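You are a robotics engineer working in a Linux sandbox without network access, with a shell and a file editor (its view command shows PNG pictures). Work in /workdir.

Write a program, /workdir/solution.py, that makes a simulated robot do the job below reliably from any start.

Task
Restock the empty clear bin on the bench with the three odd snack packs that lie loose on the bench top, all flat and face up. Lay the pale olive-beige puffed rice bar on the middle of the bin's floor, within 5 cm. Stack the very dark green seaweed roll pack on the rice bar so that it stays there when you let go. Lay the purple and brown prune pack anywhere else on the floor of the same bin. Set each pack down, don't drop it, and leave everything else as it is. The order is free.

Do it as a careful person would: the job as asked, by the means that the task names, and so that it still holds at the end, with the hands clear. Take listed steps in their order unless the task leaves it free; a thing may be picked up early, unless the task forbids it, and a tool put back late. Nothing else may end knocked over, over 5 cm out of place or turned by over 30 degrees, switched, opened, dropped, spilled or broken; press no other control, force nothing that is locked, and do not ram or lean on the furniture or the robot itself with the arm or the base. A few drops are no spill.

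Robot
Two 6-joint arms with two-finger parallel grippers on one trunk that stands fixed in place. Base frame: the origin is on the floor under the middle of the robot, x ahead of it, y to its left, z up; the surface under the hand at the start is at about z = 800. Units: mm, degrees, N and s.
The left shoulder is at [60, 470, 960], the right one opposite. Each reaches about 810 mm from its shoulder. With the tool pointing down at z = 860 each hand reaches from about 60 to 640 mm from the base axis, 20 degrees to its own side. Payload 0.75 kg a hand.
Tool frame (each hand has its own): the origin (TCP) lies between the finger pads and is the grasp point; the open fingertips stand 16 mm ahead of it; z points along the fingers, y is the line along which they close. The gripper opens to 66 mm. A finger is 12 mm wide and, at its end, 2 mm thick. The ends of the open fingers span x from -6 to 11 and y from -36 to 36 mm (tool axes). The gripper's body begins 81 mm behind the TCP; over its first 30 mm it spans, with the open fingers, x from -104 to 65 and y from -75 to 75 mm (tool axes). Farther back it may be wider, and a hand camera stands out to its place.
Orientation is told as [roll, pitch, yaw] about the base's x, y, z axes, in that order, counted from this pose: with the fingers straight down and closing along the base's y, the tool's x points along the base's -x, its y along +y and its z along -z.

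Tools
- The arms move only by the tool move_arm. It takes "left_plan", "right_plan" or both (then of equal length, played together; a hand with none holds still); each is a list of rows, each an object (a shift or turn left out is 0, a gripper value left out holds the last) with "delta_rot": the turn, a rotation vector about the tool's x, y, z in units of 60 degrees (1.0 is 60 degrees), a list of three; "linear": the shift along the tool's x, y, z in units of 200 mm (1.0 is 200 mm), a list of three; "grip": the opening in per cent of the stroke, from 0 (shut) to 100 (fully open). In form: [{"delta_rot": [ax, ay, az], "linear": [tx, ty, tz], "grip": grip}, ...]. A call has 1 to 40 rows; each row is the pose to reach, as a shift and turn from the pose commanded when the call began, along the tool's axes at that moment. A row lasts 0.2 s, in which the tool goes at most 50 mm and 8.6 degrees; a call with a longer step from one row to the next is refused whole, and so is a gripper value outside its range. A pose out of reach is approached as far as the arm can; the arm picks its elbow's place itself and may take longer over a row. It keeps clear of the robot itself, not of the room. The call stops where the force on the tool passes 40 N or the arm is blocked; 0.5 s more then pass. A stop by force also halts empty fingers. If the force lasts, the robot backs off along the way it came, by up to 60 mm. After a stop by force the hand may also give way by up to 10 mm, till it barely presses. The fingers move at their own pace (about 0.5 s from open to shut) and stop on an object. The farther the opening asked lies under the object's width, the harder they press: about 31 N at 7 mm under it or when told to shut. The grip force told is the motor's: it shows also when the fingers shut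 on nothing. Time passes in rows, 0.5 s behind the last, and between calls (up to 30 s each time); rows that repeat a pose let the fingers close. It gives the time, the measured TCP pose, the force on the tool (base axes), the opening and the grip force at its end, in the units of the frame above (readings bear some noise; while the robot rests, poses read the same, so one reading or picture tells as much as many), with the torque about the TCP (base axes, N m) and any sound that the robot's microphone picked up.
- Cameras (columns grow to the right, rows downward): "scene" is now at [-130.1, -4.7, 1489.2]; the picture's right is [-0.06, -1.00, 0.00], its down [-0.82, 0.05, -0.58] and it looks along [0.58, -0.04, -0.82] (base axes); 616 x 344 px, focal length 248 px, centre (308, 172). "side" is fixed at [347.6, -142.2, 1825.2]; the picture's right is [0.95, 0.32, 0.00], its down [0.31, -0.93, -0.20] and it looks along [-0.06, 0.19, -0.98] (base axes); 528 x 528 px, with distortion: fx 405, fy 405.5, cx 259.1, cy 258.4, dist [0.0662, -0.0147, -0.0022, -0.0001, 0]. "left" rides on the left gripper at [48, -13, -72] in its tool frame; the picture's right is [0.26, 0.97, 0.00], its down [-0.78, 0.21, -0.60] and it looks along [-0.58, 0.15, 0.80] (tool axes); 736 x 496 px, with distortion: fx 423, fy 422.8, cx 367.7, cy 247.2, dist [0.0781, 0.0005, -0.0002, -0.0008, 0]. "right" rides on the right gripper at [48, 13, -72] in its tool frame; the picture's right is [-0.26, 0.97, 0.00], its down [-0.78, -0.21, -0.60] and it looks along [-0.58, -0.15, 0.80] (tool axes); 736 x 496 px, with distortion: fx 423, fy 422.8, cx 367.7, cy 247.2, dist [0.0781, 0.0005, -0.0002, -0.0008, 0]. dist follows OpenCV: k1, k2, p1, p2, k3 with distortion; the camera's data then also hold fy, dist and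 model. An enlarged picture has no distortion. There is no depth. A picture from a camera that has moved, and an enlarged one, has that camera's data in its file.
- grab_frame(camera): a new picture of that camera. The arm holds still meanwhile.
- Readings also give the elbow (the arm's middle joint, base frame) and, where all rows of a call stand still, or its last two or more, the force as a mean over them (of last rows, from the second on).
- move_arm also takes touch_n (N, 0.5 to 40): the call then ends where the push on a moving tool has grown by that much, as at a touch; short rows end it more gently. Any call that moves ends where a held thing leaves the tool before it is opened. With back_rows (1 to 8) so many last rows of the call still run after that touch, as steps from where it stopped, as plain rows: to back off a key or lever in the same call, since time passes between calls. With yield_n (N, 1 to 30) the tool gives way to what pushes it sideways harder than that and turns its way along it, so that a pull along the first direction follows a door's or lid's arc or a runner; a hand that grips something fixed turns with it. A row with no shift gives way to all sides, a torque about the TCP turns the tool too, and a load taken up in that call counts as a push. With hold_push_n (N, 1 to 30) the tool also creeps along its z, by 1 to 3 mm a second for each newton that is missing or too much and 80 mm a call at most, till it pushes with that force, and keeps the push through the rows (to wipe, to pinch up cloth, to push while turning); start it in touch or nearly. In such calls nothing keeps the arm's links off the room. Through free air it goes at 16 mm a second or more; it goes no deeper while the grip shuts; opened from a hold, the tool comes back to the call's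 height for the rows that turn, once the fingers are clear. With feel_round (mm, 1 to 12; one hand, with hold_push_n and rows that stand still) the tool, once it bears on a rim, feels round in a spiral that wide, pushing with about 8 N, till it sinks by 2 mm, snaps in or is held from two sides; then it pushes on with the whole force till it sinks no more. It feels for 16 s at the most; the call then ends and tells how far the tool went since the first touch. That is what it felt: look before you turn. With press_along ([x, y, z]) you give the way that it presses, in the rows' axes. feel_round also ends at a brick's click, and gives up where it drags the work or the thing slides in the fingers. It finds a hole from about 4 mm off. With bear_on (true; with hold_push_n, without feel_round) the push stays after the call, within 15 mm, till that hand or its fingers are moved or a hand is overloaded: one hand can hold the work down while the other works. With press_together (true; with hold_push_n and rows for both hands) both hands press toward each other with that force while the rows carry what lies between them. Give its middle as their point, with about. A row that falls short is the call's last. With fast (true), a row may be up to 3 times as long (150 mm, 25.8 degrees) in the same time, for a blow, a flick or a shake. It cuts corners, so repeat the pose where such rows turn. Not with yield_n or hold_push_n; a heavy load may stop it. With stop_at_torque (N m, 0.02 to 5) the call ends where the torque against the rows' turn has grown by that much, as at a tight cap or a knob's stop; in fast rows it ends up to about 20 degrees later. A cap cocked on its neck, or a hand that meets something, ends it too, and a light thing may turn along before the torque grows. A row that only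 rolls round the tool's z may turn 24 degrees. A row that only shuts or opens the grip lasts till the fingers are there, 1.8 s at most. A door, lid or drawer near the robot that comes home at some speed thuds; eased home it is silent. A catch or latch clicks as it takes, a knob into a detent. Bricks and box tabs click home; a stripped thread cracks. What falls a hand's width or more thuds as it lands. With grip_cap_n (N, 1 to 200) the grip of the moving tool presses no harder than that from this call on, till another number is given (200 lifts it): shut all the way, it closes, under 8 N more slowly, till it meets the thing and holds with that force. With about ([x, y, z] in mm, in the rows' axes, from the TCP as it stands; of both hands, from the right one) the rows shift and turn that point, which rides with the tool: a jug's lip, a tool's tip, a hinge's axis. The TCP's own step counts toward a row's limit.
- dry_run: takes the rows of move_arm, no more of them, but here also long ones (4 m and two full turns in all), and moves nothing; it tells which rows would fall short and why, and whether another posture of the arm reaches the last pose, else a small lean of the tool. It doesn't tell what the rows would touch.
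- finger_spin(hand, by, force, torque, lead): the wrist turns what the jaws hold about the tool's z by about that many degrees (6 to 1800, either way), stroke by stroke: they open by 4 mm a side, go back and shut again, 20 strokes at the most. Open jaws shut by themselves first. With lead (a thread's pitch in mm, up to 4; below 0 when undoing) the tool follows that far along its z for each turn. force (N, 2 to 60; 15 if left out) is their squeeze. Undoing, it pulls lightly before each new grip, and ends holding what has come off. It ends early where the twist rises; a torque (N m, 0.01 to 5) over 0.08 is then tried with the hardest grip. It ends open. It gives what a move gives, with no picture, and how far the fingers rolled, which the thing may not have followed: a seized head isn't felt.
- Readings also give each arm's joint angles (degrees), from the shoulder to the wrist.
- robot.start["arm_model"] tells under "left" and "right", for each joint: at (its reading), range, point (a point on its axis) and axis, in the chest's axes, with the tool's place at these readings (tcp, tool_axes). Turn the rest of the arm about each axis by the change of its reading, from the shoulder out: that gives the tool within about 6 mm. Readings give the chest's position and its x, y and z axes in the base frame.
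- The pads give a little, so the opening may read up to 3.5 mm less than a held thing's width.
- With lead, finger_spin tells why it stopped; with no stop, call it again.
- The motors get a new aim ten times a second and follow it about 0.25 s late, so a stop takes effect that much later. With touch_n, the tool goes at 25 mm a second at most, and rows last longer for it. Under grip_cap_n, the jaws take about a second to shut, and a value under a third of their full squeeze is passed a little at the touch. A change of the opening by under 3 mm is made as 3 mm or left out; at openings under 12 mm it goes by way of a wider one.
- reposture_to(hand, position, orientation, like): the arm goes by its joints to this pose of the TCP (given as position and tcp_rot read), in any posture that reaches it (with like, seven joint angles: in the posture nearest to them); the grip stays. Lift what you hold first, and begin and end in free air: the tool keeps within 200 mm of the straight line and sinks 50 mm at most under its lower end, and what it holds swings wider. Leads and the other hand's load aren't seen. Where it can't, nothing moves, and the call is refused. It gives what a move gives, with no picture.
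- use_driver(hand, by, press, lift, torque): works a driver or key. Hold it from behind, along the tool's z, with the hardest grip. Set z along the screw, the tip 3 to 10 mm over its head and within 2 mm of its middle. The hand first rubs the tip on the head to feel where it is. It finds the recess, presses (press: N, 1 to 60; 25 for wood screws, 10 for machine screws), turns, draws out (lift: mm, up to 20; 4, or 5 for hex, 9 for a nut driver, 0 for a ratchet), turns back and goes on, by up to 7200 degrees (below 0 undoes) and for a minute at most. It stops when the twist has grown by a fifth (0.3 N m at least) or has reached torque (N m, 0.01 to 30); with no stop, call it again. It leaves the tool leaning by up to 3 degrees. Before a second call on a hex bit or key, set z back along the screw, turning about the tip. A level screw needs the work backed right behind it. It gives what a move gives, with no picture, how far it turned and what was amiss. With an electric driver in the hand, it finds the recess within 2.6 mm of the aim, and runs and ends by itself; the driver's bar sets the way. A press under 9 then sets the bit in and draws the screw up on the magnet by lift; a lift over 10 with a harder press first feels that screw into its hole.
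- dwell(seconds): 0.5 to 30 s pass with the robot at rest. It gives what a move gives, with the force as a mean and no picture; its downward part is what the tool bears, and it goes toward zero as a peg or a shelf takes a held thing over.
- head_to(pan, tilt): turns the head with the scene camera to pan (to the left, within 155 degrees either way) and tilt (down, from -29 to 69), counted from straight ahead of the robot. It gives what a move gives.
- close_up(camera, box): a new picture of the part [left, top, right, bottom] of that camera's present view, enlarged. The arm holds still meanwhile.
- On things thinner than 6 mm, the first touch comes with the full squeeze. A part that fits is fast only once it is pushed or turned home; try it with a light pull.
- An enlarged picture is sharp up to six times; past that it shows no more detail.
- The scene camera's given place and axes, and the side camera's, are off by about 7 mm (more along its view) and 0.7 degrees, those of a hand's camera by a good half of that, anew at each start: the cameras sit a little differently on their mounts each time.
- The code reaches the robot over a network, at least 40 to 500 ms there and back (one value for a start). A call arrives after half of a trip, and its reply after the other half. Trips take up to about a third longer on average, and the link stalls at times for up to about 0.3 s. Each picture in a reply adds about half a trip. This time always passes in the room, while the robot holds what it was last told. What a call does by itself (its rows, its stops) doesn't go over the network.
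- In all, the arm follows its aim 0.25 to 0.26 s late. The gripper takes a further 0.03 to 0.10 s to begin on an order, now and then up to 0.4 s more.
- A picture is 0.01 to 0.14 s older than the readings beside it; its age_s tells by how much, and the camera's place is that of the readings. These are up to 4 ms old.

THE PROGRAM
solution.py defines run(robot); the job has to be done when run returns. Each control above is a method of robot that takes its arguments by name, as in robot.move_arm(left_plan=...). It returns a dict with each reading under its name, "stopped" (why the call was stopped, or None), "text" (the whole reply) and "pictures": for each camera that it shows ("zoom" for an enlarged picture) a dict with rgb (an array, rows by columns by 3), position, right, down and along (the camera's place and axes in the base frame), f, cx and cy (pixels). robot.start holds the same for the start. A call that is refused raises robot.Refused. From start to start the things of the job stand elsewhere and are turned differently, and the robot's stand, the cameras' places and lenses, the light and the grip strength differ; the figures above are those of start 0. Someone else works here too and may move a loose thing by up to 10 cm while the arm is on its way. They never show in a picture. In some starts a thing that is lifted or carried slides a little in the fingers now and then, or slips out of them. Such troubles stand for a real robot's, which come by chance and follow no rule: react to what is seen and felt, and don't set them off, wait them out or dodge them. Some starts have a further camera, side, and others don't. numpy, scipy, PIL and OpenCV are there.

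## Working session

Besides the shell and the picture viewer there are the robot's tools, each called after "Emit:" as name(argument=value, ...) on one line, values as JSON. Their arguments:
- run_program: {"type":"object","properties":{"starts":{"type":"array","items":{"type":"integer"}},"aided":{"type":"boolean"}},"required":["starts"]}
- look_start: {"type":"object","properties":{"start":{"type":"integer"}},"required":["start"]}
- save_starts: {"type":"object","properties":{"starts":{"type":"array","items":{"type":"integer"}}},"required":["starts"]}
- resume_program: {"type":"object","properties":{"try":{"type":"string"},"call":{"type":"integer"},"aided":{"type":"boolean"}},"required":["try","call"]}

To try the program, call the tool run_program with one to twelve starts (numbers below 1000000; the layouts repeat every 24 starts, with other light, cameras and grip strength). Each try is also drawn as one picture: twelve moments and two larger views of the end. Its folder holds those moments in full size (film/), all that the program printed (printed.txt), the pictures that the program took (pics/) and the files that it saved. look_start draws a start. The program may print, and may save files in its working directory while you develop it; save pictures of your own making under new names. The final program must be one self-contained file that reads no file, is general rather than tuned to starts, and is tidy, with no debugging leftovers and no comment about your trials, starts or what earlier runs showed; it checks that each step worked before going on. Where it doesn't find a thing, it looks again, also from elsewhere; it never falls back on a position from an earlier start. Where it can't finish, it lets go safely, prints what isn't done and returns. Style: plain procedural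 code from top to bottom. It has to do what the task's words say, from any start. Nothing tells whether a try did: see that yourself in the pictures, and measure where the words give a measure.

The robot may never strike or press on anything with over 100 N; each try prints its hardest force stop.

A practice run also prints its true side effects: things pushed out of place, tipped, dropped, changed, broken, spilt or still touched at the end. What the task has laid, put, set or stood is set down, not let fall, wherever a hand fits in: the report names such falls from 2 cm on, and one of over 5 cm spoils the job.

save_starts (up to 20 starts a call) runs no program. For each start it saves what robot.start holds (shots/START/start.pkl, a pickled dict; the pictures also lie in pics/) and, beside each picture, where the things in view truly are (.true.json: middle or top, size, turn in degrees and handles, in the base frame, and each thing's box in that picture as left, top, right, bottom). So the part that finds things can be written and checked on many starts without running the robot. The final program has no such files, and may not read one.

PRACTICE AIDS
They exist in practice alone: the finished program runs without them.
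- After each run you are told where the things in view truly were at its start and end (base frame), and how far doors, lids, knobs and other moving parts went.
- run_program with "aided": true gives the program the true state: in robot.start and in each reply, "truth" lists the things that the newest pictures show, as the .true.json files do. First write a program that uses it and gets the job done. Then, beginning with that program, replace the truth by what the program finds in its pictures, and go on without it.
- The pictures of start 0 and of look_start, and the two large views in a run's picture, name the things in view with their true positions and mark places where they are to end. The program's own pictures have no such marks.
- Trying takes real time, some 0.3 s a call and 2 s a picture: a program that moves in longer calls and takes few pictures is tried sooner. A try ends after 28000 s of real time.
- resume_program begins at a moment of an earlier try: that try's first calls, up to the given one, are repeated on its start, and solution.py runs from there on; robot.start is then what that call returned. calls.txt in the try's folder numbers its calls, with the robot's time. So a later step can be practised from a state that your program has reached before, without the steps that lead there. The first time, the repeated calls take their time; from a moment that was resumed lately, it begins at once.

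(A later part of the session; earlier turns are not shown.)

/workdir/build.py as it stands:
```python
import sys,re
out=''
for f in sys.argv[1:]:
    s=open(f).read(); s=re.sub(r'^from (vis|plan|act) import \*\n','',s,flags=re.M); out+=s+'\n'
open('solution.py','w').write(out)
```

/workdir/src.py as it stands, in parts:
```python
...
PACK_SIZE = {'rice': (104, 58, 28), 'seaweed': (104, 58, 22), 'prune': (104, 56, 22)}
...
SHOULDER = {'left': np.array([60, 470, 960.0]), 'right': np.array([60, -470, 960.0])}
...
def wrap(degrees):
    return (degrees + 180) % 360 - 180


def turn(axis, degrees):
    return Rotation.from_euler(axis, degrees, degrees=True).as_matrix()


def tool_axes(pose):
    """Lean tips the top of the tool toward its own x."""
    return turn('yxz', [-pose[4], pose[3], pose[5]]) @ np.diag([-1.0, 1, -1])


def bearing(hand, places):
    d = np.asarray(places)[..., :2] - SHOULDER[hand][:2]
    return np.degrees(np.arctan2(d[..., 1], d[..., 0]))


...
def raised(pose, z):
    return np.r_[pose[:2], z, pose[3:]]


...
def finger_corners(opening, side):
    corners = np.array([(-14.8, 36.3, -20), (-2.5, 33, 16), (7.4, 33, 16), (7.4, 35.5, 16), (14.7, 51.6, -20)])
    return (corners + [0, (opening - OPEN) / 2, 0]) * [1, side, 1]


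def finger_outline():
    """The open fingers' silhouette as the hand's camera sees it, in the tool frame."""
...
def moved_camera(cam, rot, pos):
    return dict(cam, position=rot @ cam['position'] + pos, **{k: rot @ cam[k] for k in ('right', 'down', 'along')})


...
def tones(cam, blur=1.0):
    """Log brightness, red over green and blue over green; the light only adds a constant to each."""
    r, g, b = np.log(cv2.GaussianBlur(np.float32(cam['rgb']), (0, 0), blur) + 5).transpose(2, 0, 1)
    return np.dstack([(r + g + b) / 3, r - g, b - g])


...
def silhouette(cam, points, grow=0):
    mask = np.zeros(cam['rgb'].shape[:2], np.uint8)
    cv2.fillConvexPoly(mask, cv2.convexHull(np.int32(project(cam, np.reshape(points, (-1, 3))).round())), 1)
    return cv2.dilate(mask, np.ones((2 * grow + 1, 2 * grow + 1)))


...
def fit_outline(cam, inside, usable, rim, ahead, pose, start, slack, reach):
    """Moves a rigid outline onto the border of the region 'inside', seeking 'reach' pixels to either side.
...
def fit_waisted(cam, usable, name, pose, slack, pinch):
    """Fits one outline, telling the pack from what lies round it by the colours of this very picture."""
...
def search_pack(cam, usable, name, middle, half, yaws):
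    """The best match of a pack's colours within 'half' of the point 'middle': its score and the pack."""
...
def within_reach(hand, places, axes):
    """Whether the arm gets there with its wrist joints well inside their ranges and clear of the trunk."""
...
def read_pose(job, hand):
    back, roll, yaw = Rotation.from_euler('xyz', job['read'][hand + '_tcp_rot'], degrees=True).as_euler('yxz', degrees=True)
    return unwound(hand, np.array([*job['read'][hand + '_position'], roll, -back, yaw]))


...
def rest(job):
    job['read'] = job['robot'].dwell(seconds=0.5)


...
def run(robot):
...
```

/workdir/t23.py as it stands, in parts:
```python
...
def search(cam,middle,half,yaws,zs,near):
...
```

```bash
cd /workdir; cat > t30.py <<'E'
import glob, json, pickle, re, sys, os
import numpy as np, cv2
from PIL import Image
exec(open('src.py').read())
np.set_printoptions(suppress=True, linewidth=200, precision=1)
def load(p):
    c = json.load(open(p)); c = {k: (np.array(v) if isinstance(v, list) and k != 'dist' else v) for k, v in c.items()}
    c['rgb'] = np.array(Image.open(p[:-5] + '.png').convert('RGB')); return c
def work(run):
    s = int(run.split('start')[1]); st = pickle.load(open(f'shots/{s}/start.pkl', 'rb'))
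    truth = {}
    for f in glob.glob(f'shots/{s}/pics/*.true.json'):
        t = json.load(open(f))
        for x in (t if isinstance(t, list) else t['things']):
            for k in PACK_SIZE:
                if k in x['name'] and 'centre' in x: truth[k] = np.r_[x['centre'], x['yaw'], 0]
    job = {'read': st}; given = {}; eye = {}
    for hand in SHOULDER:
        pose = read_pose(job, hand); given[hand] = moved_camera(st['pictures'][hand], tool_axes(pose).T, -pose[:3] @ tool_axes(pose))
    pics = [p for p in sorted(glob.glob(run + '/pics/*.json')) if re.search(r'(left|right)\.json', p) and '/000_' not in p]
    ev = [l.split() for l in open(run + '/notes.txt') if re.match(r'\d+ (close|shut|held|along) ', l)]
    if len(ev) != len(pics): print(run, 'mismatch', len(ev), len(pics)); return []
    out, used = [], set(); last = None
    for e, p in zip(ev, pics):
        if e[1] == 'held': used.add(e[2])
        if e[1] != 'close' or e[2] in used: continue
        name = e[2]; hand = 'left' if 'left' in p else 'right'; c = load(p); g = given[hand]
        A = np.c_[c['right'], c['down'], c['along']] @ np.c_[g['right'], g['down'], g['along']].T; P = c['position'] - A @ g['position']
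        g['rgb'] = np.maximum(g['rgb'], c['rgb']); light = tones(g)[..., 0]; straight = (np.eye(3), np.zeros(3))
        (rot, pos), fit, _ = fit_outline(g, light < np.percentile(light, 20) + 0.7, np.ones_like(light), *finger_outline(), straight, straight, [5, 5, 5, 0.3, 0.3, 0.3], 50)
        cam = dict(moved_camera(g, rot.T, -pos @ rot), rgb=c['rgb']); usable = np.ones(c['rgb'].shape[:2], np.uint8)
        for side in (1, -1):
            k = finger_corners(66, side); usable &= 1 - silhouette(cam, [*k, k[1] + (k[0] - k[1]) * 1.7, k[3] + (k[4] - k[3]) * 2.1], 3)
        cam = moved_camera(cam, A, P); T = truth[name]
        score, rough = search_pack(cam, usable, name, T[:3], (30, 30), T[3] + np.r_[-10:11:5, 170:191:5])
        if score < 0.3: continue
        pose, fit, shown = fit_waisted(cam, usable, name, (turn('z', rough[3]), rough[:3]), [15, 15, 12, 10, 10, 10], 0)
        pose, fit, shown = fit_waisted(cam, usable, name, pose, [15, 15, 12, 10, 10, 10], 0)
        out.append(dict(run=run, hand=hand, name=name, A=A, P=P, rot=pose[0], pos=pose[1], T=T, fit=fit, shown=shown, t=int(e[0])))
    return out
if __name__ == '__main__':
    from multiprocessing import Pool
    with Pool(2) as p: r = sum(p.map(work, sorted(glob.glob('runs/01[45]_*'))), [])
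    pickle.dump(r, open('my/looks.pkl', 'wb'))
E
time python t30.py; cat > t31.py <<'E'
import pickle, numpy as np
exec(open('src.py').read())
np.set_printoptions(suppress=True, linewidth=200, precision=1, floatmode='fixed', sign=' ')
r = pickle.load(open('my/looks.pkl','rb'))
import itertools
for key, g in itertools.groupby(r, lambda x: (x['run'], x['hand'], x['name'])):
    g = list(g)[-3:]
    if len(g) < 3 or min(x['fit'] for x in g) < 0.8: continue
    B = turn('z', bearing(key[1], g[-1]['P']))
    n = [np.degrees(x['rot'][:, 2] @ B)[:2] for x in g]
    d = [(x['pos'] - x['T'][:3]) @ B for x in g]
    A = g[-1]['A']; lean = np.degrees(np.arccos(-A[2, 2])); yaw = wrap(np.degrees(np.arctan2(-A[0, 1], A[1, 1])) - bearing(key[1], g[-1]['P']))
    print(key[0][5:8], key[0][14:], key[1][0], key[2][0], f'l{lean:.0f} y{yaw:.0f} r{np.linalg.norm((g[-1]["P"]-SHOULDER[key[1]])[:2]):.0f}', 'n', *n, 'd', d[0], d[-1])
E
python t31.py
```

```text
runs/015_start13 mismatch 28 32
runs/015_start14 mismatch 21 24
runs/015_start15 mismatch 23 26
runs/015_start16 mismatch 21 24
runs/015_start17 mismatch 21 24
runs/015_start18 mismatch 29 33
runs/015_start19 mismatch 30 35
runs/015_start20 mismatch 33 39
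runs/015_start21 mismatch 23 26
runs/015_start22 mismatch 21 24
runs/015_start23 mismatch 26 30
runs/015_start3 mismatch 25 29
014 0 l r l20 y-43 r406 n [-2.0 -0.5] [-0.1 -1.9] [ 3.0 -0.5] d [-2.8  2.4 -2.3] [-1.4 -0.6 -0.9]
014 0 r p l29 y38 r282 n [ 2.5 -1.6] [ 3.0 -1.9] [ 0.5  2.3] d [-2.2  1.2  4.3] [ 5.7  5.4  0.8]
014 0 r s l20 y-93 r426 n [ 2.1 -1.4] [ 2.2 -1.0] [ 2.2 -1.3] d [-3.9 -2.6  3.7] [-1.8 -5.6  1.3]
014 1 l r l20 y117 r415 n [-1.3  3.4] [-0.1 -0.2] [-2.4  1.5] d [-7.2 10.2  0.8] [-5.4 11.6  0.1]
014 1 r p l30 y76 r212 n [ 0.5  2.1] [-1.8  4.7] [-0.9  2.6] d [-9.8 -7.7 -2.8] [-3.5  3.4 -1.6]
014 1 r s l10 y90 r418 n [-0.5  2.9] [-1.1  3.1] [-1.0  2.9] d [-2.4 -8.1  1.5] [-1.9 -1.8 -0.9]
014 10 l r l10 y22 r256 n [-2.2  0.9] [-2.8  1.1] [-2.5  0.7] d [ 5.6 -7.9  2.5] [ 2.9 -6.2  0.9]
014 10 r p l10 y23 r311 n [ 2.8 -4.8] [ 2.3 -4.4] [ 1.8 -4.2] d [-6.3  9.9  2.8] [-4.4 -1.4  0.7]
014 10 r s l20 y38 r422 n [-0.7  0.0] [-0.2  1.0] [ 0.1  0.1] d [ 0.8  5.0  9.2] [-1.7 -1.8  3.8]
014 11 l r l20 y114 r381 n [-0.1  4.0] [ 0.7 -0.4] [ 0.8 -0.0] d [ 2.3  8.9  1.3] [ 2.5  1.4  1.2]
014 11 r p l10 y-28 r251 n [ 4.3 -2.4] [ 3.0 -1.9] [ 2.7 -2.1] d [-4.9  3.7 12.3] [-2.1  0.1  2.5]
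014 11 r s l10 y-87 r380 n [ 2.6 -2.1] [ 4.6 -6.5] [ 3.9 -2.7] d [-5.8 -0.1  3.3] [-2.9 -7.4 -0.5]
014 2 l r lnan y130 r510 n [-0.1  6.6] [-0.7  4.7] [-0.6  4.3] d [-0.9 -6.4  5.1] [-2.7 -0.6  1.2]
014 2 r p l30 y76 r386 n [ 1.1  2.7] [-0.9  1.3] [ 0.7 -1.2] d [-1.5  7.3  5.9] [-1.7  0.6  3.9]
014 2 r s l30 y43 r484 n [-0.0  0.5] [-0.6  0.3] [-0.5 -0.1] d [-0.5  3.1  2.6] [-0.9 -0.1  1.8]
014 3 l r l20 y-96 r296 n [ 1.6 -8.8] [ 0.3 -2.6] [ 1.5 -2.2] d [-6.5  2.6  8.4] [-4.1 -1.6 -0.8]
014 3 r p l30 y-137 r341 n [-1.5 -2.2] [-3.2 -1.5] [-1.7 -1.4] d [-10.1   7.0  -0.5] [-8.8  2.9 -1.2]
014 4 r p l10 y26 r278 n [ 2.1  3.1] [ 2.8  3.4] [ 5.8  5.3] d [-1.5 -6.6  0.1] [ 4.9  2.8 -4.2]
014 4 r s l20 y29 r377 n [ 3.2  6.2] [-0.0  6.6] [-0.9  7.5] d [-10.2  -7.3   9.5] [ 1.7  6.9 -2.7]
014 5 l r l10 y92 r371 n [-2.1  0.5] [-0.7  2.8] [-0.9  1.6] d [ 11.6 -13.2   3.0] [  7.3 -11.5   0.7]
014 5 r p l10 y-7 r275 n [ 4.6 -1.2] [ 0.5 -0.2] [ 1.1 -0.2] d [-2.3 -0.7  5.9] [-6.0 -1.4  0.1]
014 5 r s l10 y-118 r348 n [ 1.2 -0.1] [ 1.4 -0.9] [ 1.4 -1.1] d [ 1.0  2.2  2.7] [ 1.4 -0.2  0.7]
014 6 l r l20 y23 r467 n [-1.4 -2.1] [ 0.9 -2.8] [ 3.1 -3.3] d [-2.6  0.5 -0.9] [ 3.5  2.5 -1.3]
014 6 r p l10 y-20 r333 n [ 1.7  1.0] [ 1.4  1.3] [ 1.5  1.0] d [-4.0 -6.0  0.8] [-2.3 -4.5 -1.4]
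014 6 r s lnan y-104 r448 n [ 0.7  1.1] [ 0.5  1.0] [ 1.1  0.8] d [-0.3 -2.2  1.9] [-0.3 -1.6 -0.1]
014 7 l r l10 y7 r290 n [ 0.1 -2.6] [ 4.3 -3.7] [ 3.4 -4.2] d [-3.2  2.7 -0.9] [ 4.8  2.5 -2.6]
014 7 l s l30 y18 r667 n [ 3.0  5.0] [ 0.3  5.0] [-0.4  5.5] d [-3.3  3.6  2.5] [-1.1  4.8 -1.1]
014 8 r s l20 y72 r372 n [-3.4  3.4] [-3.2  3.2] [-2.1  4.0] d [-4.9 -5.8 -1.7] [-2.0  1.3 -3.6]
014 9 l r l10 y128 r354 n [-1.7 -1.2] [-1.9  0.2] [-1.5 -0.1] d [ 5.1 -2.9  1.2] [ 2.1 -3.9  0.3]
014 9 r p l10 y3 r369 n [ 0.7  0.7] [ 1.4  1.0] [ 4.0  2.5] d [ -8.6 -29.5   1.7] [ -0.5 -29.1  -2.5]
014 9 r s l10 y-86 r338 n [ 2.3 -4.4] [ 2.5 -3.3] [ 4.0 -5.2] d [-0.8  0.4  9.3] [ 0.7 -7.3  2.5]
real	0m19.856s
user	0m34.661s
sys	0m1.946s
/workdir/t31.py:12: RuntimeWarning: invalid value encountered in arccos
  A = g[-1]['A']; lean = np.degrees(np.arccos(-A[2, 2])); yaw = wrap(np.degrees(np.arctan2(-A[0, 1], A[1, 1])) - bearing(key[1], g[-1]['P']))
```

```bash
cd /workdir; cat > ends.py <<'E'
import glob, re, sys, numpy as np
def nums(s): return [float(x) for x in re.findall(r'-?\d+\.?\d*', s)]
for run in sorted(glob.glob(f'runs/{sys.argv[1]}_*'), key=lambda r: (r[:8], int(r.split('start')[1]))):
    L = open(run + '/notes.txt').read().splitlines(); T = {}; E = {}; B = None; rows = []
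    for l in L:
        w = l.split()
        if w[1] == 'bin':
            B = nums(l[l.index('['):l.index(']')]); TB = nums(l[l.index('T('):l.index(')')]) if 'T(' in l else None
        if w[1] == 'scene' and 'T(' in l: T[w[2]] = nums(l[l.index('T('):l.rindex(')')])
        if w[1] == 'packs':
            E = {k: nums(v) for k, v in re.findall(r"'(\w+)': \(\[(.*?)\]", l)}
            if len(E) == 3 and E['seaweed'][2] > 820:
                a = np.radians(E['rice'][3]); R = np.array([[np.cos(a), -np.sin(a)], [np.sin(a), np.cos(a)]])
                s = f"{run[5:8]}.{run[14:]} t{w[0]} est {((np.array(E['seaweed'][:2]) - E['rice'][:2]) @ R).round()} tilt {E['seaweed'][4]:.0f} dyaw {(E['seaweed'][3]-E['rice'][3]+90)%180-90:.0f} mid {np.hypot(E['rice'][0]-B[0], E['rice'][1]-B[1]):.0f}"
                if TB and 'rice' in T: s += f" | true {((np.array(T['seaweed'][:2]) - T['rice'][:2]) @ R).round()} z {T['seaweed'][2]:.0f} mid {np.hypot(T['rice'][0]-TB[0], T['rice'][1]-TB[1]):.0f}"
                print(s)
E
python ends.py "01[456]"
```

```text
014.0 t236 est [20.  6.] tilt 9 dyaw 27 mid 26 | true [13.  3.] z 836 mid 27
014.0 t297 est [ 6. 12.] tilt 7 dyaw -46 mid 26 | true [-4. 10.] z 835 mid 28
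014.1 t217 est [ 2. -3.] tilt 4 dyaw -61 mid 27 | true [-3. -5.] z 835 mid 22
014.2 t350 est [-2.  0.] tilt 2 dyaw -45 mid 22 | true [-2. -3.] z 836 mid 21
014.4 t288 est [-3. -4.] tilt 6 dyaw 22 mid 29 | true [-4. -3.] z 836 mid 31
014.5 t215 est [-5.  1.] tilt 4 dyaw -26 mid 30 | true [-1.  5.] z 836 mid 31
014.6 t251 est [-4. -0.] tilt 6 dyaw 21 mid 34 | true [-7. -4.] z 836 mid 32
014.7 t246 est [3. 3.] tilt 6 dyaw -74 mid 28 | true [ 6. -1.] z 836 mid 31
014.8 t325 est [-3.  1.] tilt 2 dyaw -44 mid 23 | true [-4. -4.] z 836 mid 23
014.9 t436 est [ 1. -5.] tilt 5 dyaw -29 mid 36 | true [ 2. -4.] z 836 mid 30
014.10 t316 est [-3.  3.] tilt 3 dyaw -26 mid 20 | true [-1. -0.] z 836 mid 21
014.11 t256 est [4. 2.] tilt 7 dyaw -2 mid 22 | true [2. 0.] z 836 mid 22
015.3 t221 est [-4.  0.] tilt 11 dyaw 11 mid 23 | true [-4.  0.] z 836 mid 20
015.13 t263 est [-5. -1.] tilt 7 dyaw -43 mid 22 | true [-5. -1.] z 836 mid 23
015.14 t197 est [-2. -0.] tilt 4 dyaw -10 mid 27 | true [-1. -1.] z 836 mid 30
015.15 t222 est [-4.  6.] tilt 9 dyaw -28 mid 25 | true [-4.  6.] z 835 mid 28
015.16 t202 est [3. 1.] tilt 4 dyaw 87 mid 21 | true [3. 2.] z 836 mid 18
015.17 t190 est [ 2. -3.] tilt 2 dyaw -71 mid 30 | true [0. 2.] z 835 mid 34
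015.18 t286 est [ 8. -7.] tilt 3 dyaw -4 mid 25 | true [ 3. -4.] z 836 mid 21
015.19 t269 est [-2. -2.] tilt 1 dyaw -28 mid 31 | true [-1. -2.] z 836 mid 33
015.20 t395 est [ 2. -3.] tilt 7 dyaw 19 mid 32 | true [ 7. -2.] z 836 mid 25
015.21 t259 est [2. 1.] tilt 1 dyaw 4 mid 21 | true [2. 2.] z 836 mid 18
015.22 t226 est [-1.  2.] tilt 8 dyaw 14 mid 28 | true [-2.  0.] z 837 mid 24
015.23 t280 est [-4. -0.] tilt 7 dyaw -60 mid 29 | true [-4. -0.] z 836 mid 30
016.3 t178 est [-13.  -7.] tilt 4 dyaw 53 mid 24 | true [-12.  -6.] z 835 mid 22
016.13 t230 est [-8. 19.] tilt 13 dyaw -14 mid 25 | true [-7. 15.] z 834 mid 22
016.13 t283 est [7. 8.] tilt 7 dyaw -17 mid 25 | true [6. 8.] z 837 mid 23
016.13 t337 est [-75.  58.] tilt 7 dyaw -52 mid 22 | true [-74.  53.] z 816 mid 24
016.13 t390 est [-75.  58.] tilt 7 dyaw -51 mid 21 | true [-73.  53.] z 814 mid 24
016.13 t461 est [-68.  56.] tilt 7 dyaw -65 mid 24 | true [-67.  53.] z 815 mid 27
016.13 t496 est [-86.  52.] tilt 10 dyaw -39 mid 38 | true [-81.  44.] z 815 mid 41
016.13 t559 est [-87.  50.] tilt 10 dyaw -38 mid 41 | true [-81.  42.] z 815 mid 42
016.13 t589 est [-10.   2.] tilt 14 dyaw -8 mid 41 | true [-9.  2.] z 836 mid 41
016.18 t513 est [20. -6.] tilt 5 dyaw 5 mid 26 | true [11. -4.] z 836 mid 27
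016.19 t287 est [-3. -3.] tilt 3 dyaw -44 mid 29 | true [-2. -2.] z 836 mid 32
016.20 t295 est [10. -1.] tilt 5 dyaw 48 mid 36 | true [11. -1.] z 835 mid 30
016.23 t235 est [-5. -2.] tilt 7 dyaw -34 mid 26 | true [-5. -3.] z 837 mid 27
```

```bash
cd /workdir; cat > t32.py <<'E'
import glob, json
exec(open('src.py').read())
np.set_printoptions(suppress=True, linewidth=200, precision=1)
for s in range(24):
    names = {}
    for f in glob.glob(f'shots/{s}/pics/*.true.json'):
        t = json.load(open(f))
        for x in (t if isinstance(t, list) else t['things']):
            if 'sachet' not in x['name'] and 'key' not in x['name'] and 'centre' in x: names[x['name']] = x
    if s == 13: print(list(names))
    g = lambda k: next(((*np.int32(v['centre'][:2]), int(v['yaw'])) for n, v in names.items() if k in n), None)
    print(s, *[f'{k[:3]} {tuple(int(v) for v in g(k)) if g(k) else None}' for k in ('bayberry bin', 'yolk cake bin', 'rice', 'prune', 'seaweed', 'paper bag')])
E
python t32.py
```

```text
0 bay None yol (411, 50, -63) ric (439, 302, -67) pru (301, -298, -107) sea (457, -312, -68) pap None
1 bay None yol (398, -50, -90) ric (409, 247, -100) pru (255, -363, 95) sea (436, -281, 109) pap None
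2 bay None yol (449, 50, -90) ric (524, 249, -77) pru (311, -171, -54) sea (492, -226, 73) pap None
3 bay None yol (360, 62, 91) ric (312, 306, -128) pru (303, -233, -84) sea (402, -272, -68) pap None
4 bay None yol (368, 0, -89) ric (265, 198, 122) pru (296, -310, -123) sea (426, -338, -133) pap NoneTraceback (most recent call last):
  File "/workdir/t32.py", line 12, in <module>
    print(s, *[f'{k[:3]} {tuple(int(v) for v in g(k)) if g(k) else None}' for k in ('bayberry bin', 'yolk cake bin', 'rice', 'prune', 'seaweed', 'paper bag')])
                                                         ~^^^
  File "/workdir/t32.py", line 11, in <lambda>
    g = lambda k: next(((*np.int32(v['centre'][:2]), int(v['yaw'])) for n, v in names.items() if k in n), None)
                  ~~~~^^^^^^^^^^^^^^^^^^^^^^^^^^^^^^^^^^^^^^^^^^^^^^^^^^^^^^^^^^^^^^^^^^^^^^^^^^^^^^^^^^^^^^^^^
  File "/workdir/t32.py", line 11, in <genexpr>
    g = lambda k: next(((*np.int32(v['centre'][:2]), int(v['yaw'])) for n, v in names.items() if k in n), None)
                                                         ~^^^^^^^
KeyError: 'yaw'
```

```bash
cd /workdir; cat > t32.py <<'E'
import glob, json
for s in range(24):
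    names = {}
    for f in glob.glob(f'shots/{s}/pics/*.true.json'):
        t = json.load(open(f))
        for x in (t if isinstance(t, list) else t['things']):
            if 'sachet' not in x['name'] and 'key' not in x['name'] and 'centre' in x: names[x['name']] = x
    if s == 13: print(list(names))
    g = lambda k: next((tuple(int(u) for u in (*v['centre'][:2], v.get('yaw', 999))) for n, v in names.items() if k in n), None)
    if s > 4: print(s, *[f'{k[:3]} {g(k)}' for k in ('yolk cake bin', 'rice', 'prune', 'seaweed')])
E
python t32.py; python - <<'E'
import cv2, numpy as np
ims=[]
for r in ('016_start13','014_start2','014_start7','014_start0'):
    im=cv2.imread(f'/workdir/runs/{r}/pics/006_zoom.png'); ims.append(cv2.resize(im[:260,:330],None,fx=2,fy=2,interpolation=cv2.INTER_CUBIC))
cv2.imwrite('/workdir/my/a.png',np.vstack([np.hstack(ims[:2]),np.hstack(ims[2:])]))
E
```

```text
5 yol (373, -57, -93) ric (356, 261, 56) pru (269, -281, 33) sea (380, -345, -97)
6 yol (398, 0, -90) ric (450, 198, -13) pru (287, -216, 25) sea (424, -208, -71)
7 yol (412, 115, -77) ric (317, 325, -27) pru (373, -266, 14) sea (362, -144, 129)
8 yol (398, 0, -90) ric (333, 173, 165) pru (326, -314, -177) sea (310, -184, -65)
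9 yol (398, 0, -90) ric (329, 244, -89) pru (313, -185, 45) sea (376, -345, -62)
10 yol (394, 79, 90) ric (265, 318, 162) pru (320, -281, -112) sea (346, -141, -85)
11 yol (398, -50, -90) ric (358, 243, -100) pru (279, -357, -177) sea (409, -308, -57)
12 yol (398, 0, -90) ric (321, 228, -105) pru (276, -318, -11) sea (433, -216, -41)
['puffed rice bar', 'seaweed roll pack', 'prune pack', 'egg yolk cake bin', 'egg cake pack']
13 yol (420, 68, 85) ric (512, 241, 7) pru (348, -184, -136) sea (480, -207, -73)
14 yol (409, -56, 92) ric (372, 195, -55) pru (352, -380, 53) sea (496, -334, -103)
15 yol (398, 0, -90) ric (458, 184, 79) pru (280, -331, -159) sea (441, -241, 117)
16 yol (398, 0, -90) ric (302, 325, 134) pru (327, -196, -87) sea (409, -311, -10)
17 yol (448, 50, -90) ric (386, 235, -59) pru (351, -246, 17) sea (464, -261, 99)
18 yol (399, 50, -90) ric (333, 266, 50) pru (251, -138, -94) sea (391, -147, 141)
19 yol (376, 37, -109) ric (399, 268, 124) pru (258, -379, -108) sea (338, -264, -13)
20 yol (448, -50, -90) ric (316, 235, 82) pru (327, -220, -23) sea (464, -306, -46)
21 yol (388, -55, -90) ric (341, 271, 148) pru (301, -385, 95) sea (402, -325, -92)
22 yol (398, 0, -90) ric (284, 210, -106) pru (267, -304, 41) sea (406, -304, 10)
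23 yol (393, 114, -93) ric (293, 360, 70) pru (277, -291, 114) sea (432, -130, 37)
```

View /workdir/my/a.png

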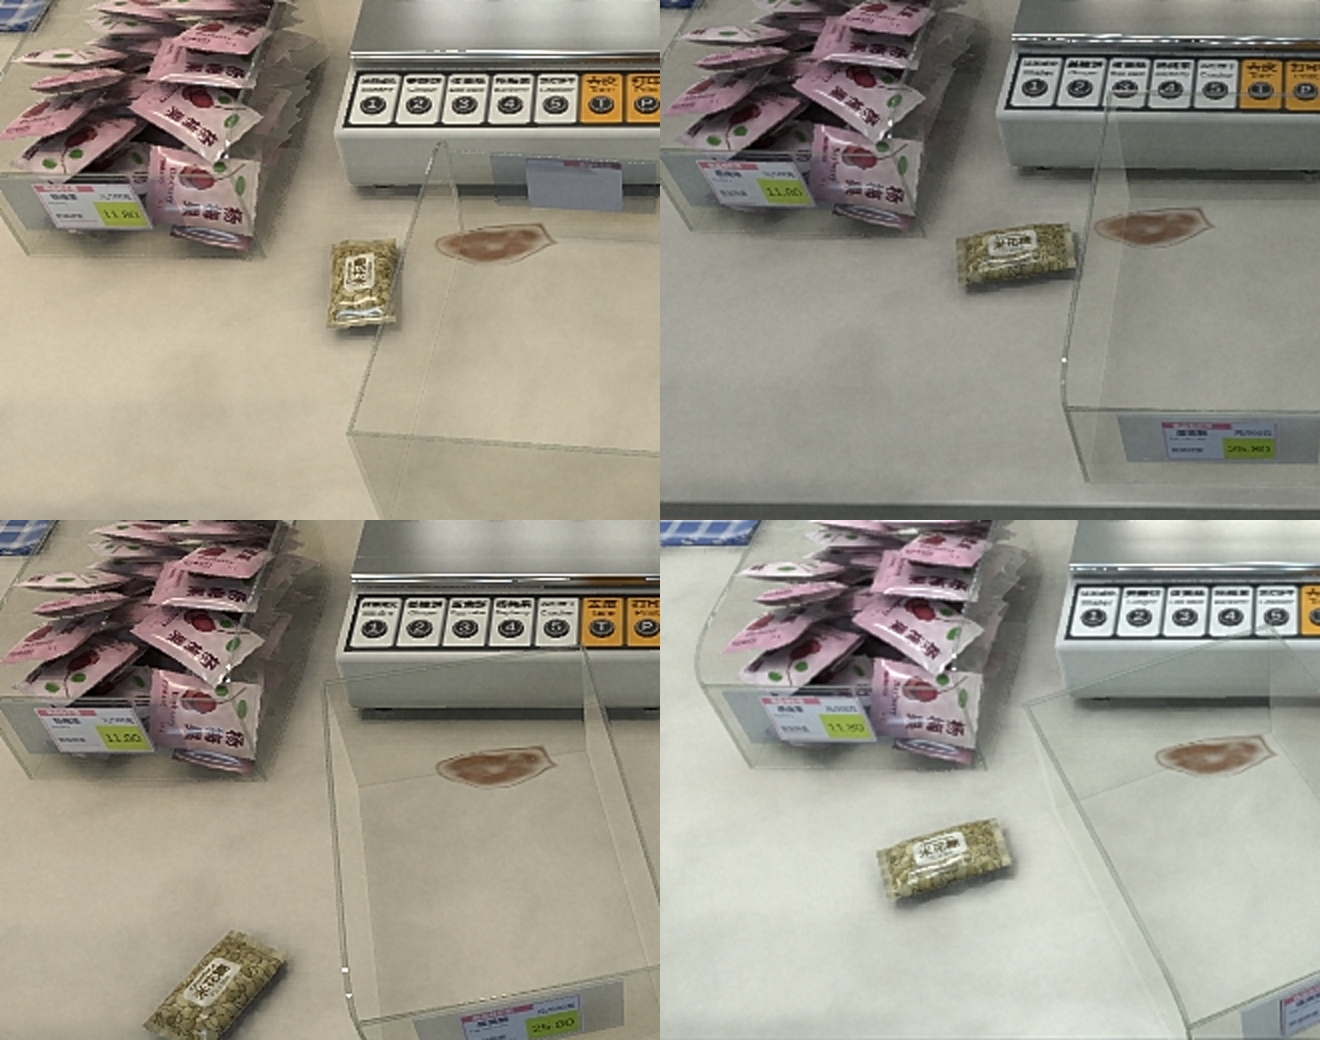

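```bash
cd /workdir; awk '$2>=79 && $2<=88' runs/016_start18/calls.txt | tr '\n' ';'; awk '$1>=79 && $1<=88' runs/016_start18/trace.txt; cat > my/probe.py <<'E'

def run(robot):
    job = {'robot': robot, 'read': robot.start, 'aim': {}}
    rest(job)
    hand = 'right'
    here = read_pose(job, hand); print(here.round(1))
    def dry(goal):
        axes = tool_axes(here); mid = raised(goal, 900)
        rows = [{'linear': list((pose[:3] - here[:3]) @ axes / 200), 'delta_rot': list(Rotation.from_matrix(axes.T @ tool_axes(pose)).as_rotvec(degrees=True) / 60)} for pose in (mid, goal)]
        return robot.dry_run(right_plan=rows)['text']
    for x in (200, 190, 180, 170):
        print(x, dry(np.array([x, -126, 822, 0, 20, -5.])))
    for lean, yaw in ((0, 0), (10, 0), (30, 0), (40, 0), (20, 45), (20, 90), (-10, 0)):
        out = []
        for y in (-126, -250, -380):
            ok = [x for x in range(120, 300, 10) if 'short' not in dry(np.array([x, y, 822, 0, lean, yaw]))]
            mine = [x for x in range(120, 300, 10) if within_reach(hand, np.array([[x, y, 822.]]), tool_axes([0, 0, 0, 0, lean, yaw]))[0]]
            out.append((y, ok[:1], mine[:1]))
        print(lean, yaw, out)
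E
python build.py src.py dev.py my/probe.py
```

```text
59 79.0 s move_arm;60 80.1 s dwell;61 80.2 s grab_frame;62 81.5 s move_arm;63 82.6 s dwell;64 84.1 s move_arm;65 84.9 s move_arm;66 86.7 s move_arm;67 87.9 s move_arm;79 settle 3 [ 0.4 -1.6 0.1 -0. -0.2 -0.2] [-3.9, -13.6, 0.2]
83 settle 2 [-40.6 -0. -20.4 -0.2 -0. 0.3] [-3.3, -6.8, 1.9]
84 settle 2 [-3. -4.3 -4.1 -0.7 -0.3 0.4] [1.9, 3.0, 7.2]
85 settle 2 [-0.2 0.1 0.5 0. -0.2 0. ] [0.4, 0.7, 6.9]
85 settle 2 [ 11.7 -1. -32.4 0. -0.2 0. ] [0.4, 0.7, 6.9]
```

Emit:
resume_program(try="016_start18", call=58)

```text
start 18: the program ran to its end; ended at 121 s after 383 calls; force stops 0; side effects: none; picture: runs/017_start18/film.png
truly, at the start (base frame, mm): puffed rice bar middle [333.0, 266.0, 814.0], turned 50.0 degrees; egg yolk cake bin top [400.0, 50.0, 804.0], turned -90.0 degrees; seaweed roll pack middle [391.0, -147.0, 811.0], turned 141.0 degrees; prune pack middle [251.0, -138.0, 811.0], turned -94.0 degrees; egg yolk cake bin middle [399.0, 50.0, 862.0], turned -90.0 degrees; bayberry key middle [621.0, 115.0, 880.0], slid to -0.0 (shut 0.0, open 2.0); egg cake key middle [621.0, 157.0, 880.0], slid to -0.0 (shut 0.0, open 2.0); cracker key middle [621.0, 73.0, 880.0], slid to -0.0 (shut 0.0, open 2.0); ginger key middle [621.0, 199.0, 880.0], slid to -0.0 (shut 0.0, open 2.0); egg cake pack middle [556.0, -238.0, 819.0], turned -93.0 degrees; tare key middle [621.0, 31.0, 880.0], slid to -0.0 (shut 0.0, open 2.0); bayberry sachet middle [565.0, -137.0, 812.0], turned -86.0 degrees; wafer key middle [621.0, 241.0, 880.0], slid to -0.0 (shut 0.0, open 2.0); print key middle [621.0, -11.0, 880.0], slid to -0.0 (shut 0.0, open 2.0); returns tray middle [600.0, -195.0, 815.0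], turned -90.0 degrees; bayberry sachet middle [540.0, 388.0, 849.0], turned 173.0 degrees
truly, at the end (base frame, mm): puffed rice bar middle [382.0, 61.0, 816.0]; egg yolk cake bin top [405.0, 46.0, 804.0], turned -90.0 degrees; seaweed roll pack middle [391.0, -147.0, 811.0], turned 141.0 degrees; prune pack middle [251.0, -138.0, 811.0], turned -94.0 degrees; egg yolk cake bin middle [403.0, 46.0, 862.0], turned -90.0 degrees; bayberry sachet middle [567.0, 499.0, 880.0], turned 61.0 degrees; bayberry sachet middle [540.0, 388.0, 849.0], turned 173.0 degrees; bayberry sachet middle [565.0, -137.0, 812.0], turned -86.0 degrees; bayberry sachet middle [589.0, 516.0, 897.0], turned -92.0 degrees; egg cake pack middle [556.0, -238.0, 819.0], turned -93.0 degrees; bayberry sachet middle [563.0, 484.0, 846.0], turned -149.0 degrees; bayberry sachet middle [602.0, 395.0, 888.0], turned 150.0 degrees; bayberry sachet middle [553.0, 383.0, 825.0], turned -91.0 degrees; bayberry sachet middle [624.0, 500.0, 905.0], turned -74.0 degrees; bayberry sachet middle [601.0, 501.0, 858.0], turned 82.0 degrees; bayberry sachet middle [570.0, 502.0, 813.0], turned 68.0 degrees
truly, parts that move: bayberry key slides from 0 (shut) to 2 (open) mm: -0 at the start, -0 to -0 on the way, -0 at the end; egg cake key slides from 0 (shut) to 2 (open) mm: -0 at the start, -0 to -0 on the way, -0 at the end; cracker key slides from 0 (shut) to 2 (open) mm: -0 at the start, -0 to -0 on the way, -0 at the end; ginger key slides from 0 (shut) to 2 (open) mm: -0 at the start, -0 to -0 on the way, -0 at the end; tare key slides from 0 (shut) to 2 (open) mm: -0 at the start, -0 to -0 on the way, -0 at the end; wafer key slides from 0 (shut) to 2 (open) mm: -0 at the start, -0 to -0 on the way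, -0 at the end; print key slides from 0 (shut) to 2 (open) mm: -0 at the start, -0 to -0 on the way, -0 at the end; top middle bench drawer slides from 0 (shut) to 400 (open) mm: 0 at the start, 0 to 0 on the way, 0 at the end
[ 228.8 -131.4  865.1   -0.4   20.    -5.6]
200 every row is in reach
190 right hand would fall short: row 2 (row 2: the arm would meet the robot's body; short by 13.0 mm and 0.0 degrees; no clear posture reaches the last pose from here; it does with the tool turned by [3.0, 30.0, 0.0] degrees about the base axes)
180 right hand would fall short: row 2 (row 2: the arm would meet the robot's body; short by 29.0 mm and 0.0 degrees; no clear posture reaches the last pose from here)
170 right hand would fall short: row 2 (row 2: the arm would meet the robot's body; short by 30.0 mm and 0.0 degrees; no clear posture reaches the last pose from here)
0 0 [(-126, [190], [150]), (-250, [190], [150]), (-380, [200], [220])]
10 0 [(-126, [190], [180]), (-250, [200], [180]), (-380, [210], [260])]
30 0 [(-126, [200], [250]), (-250, [200], [250]), (-380, [230], [])]
40 0 [(-126, [210], [270]), (-250, [210], [270]), (-380, [240], [])]
20 45 [(-126, [220], []), (-250, [230], []), (-380, [240], [])]
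20 90 [(-126, [230], [230]), (-250, [230], [240]), (-380, [230], [240])]
-10 0 [(-126, [190], [120]), (-250, [190], [120]), (-380, [190], [190])]
```

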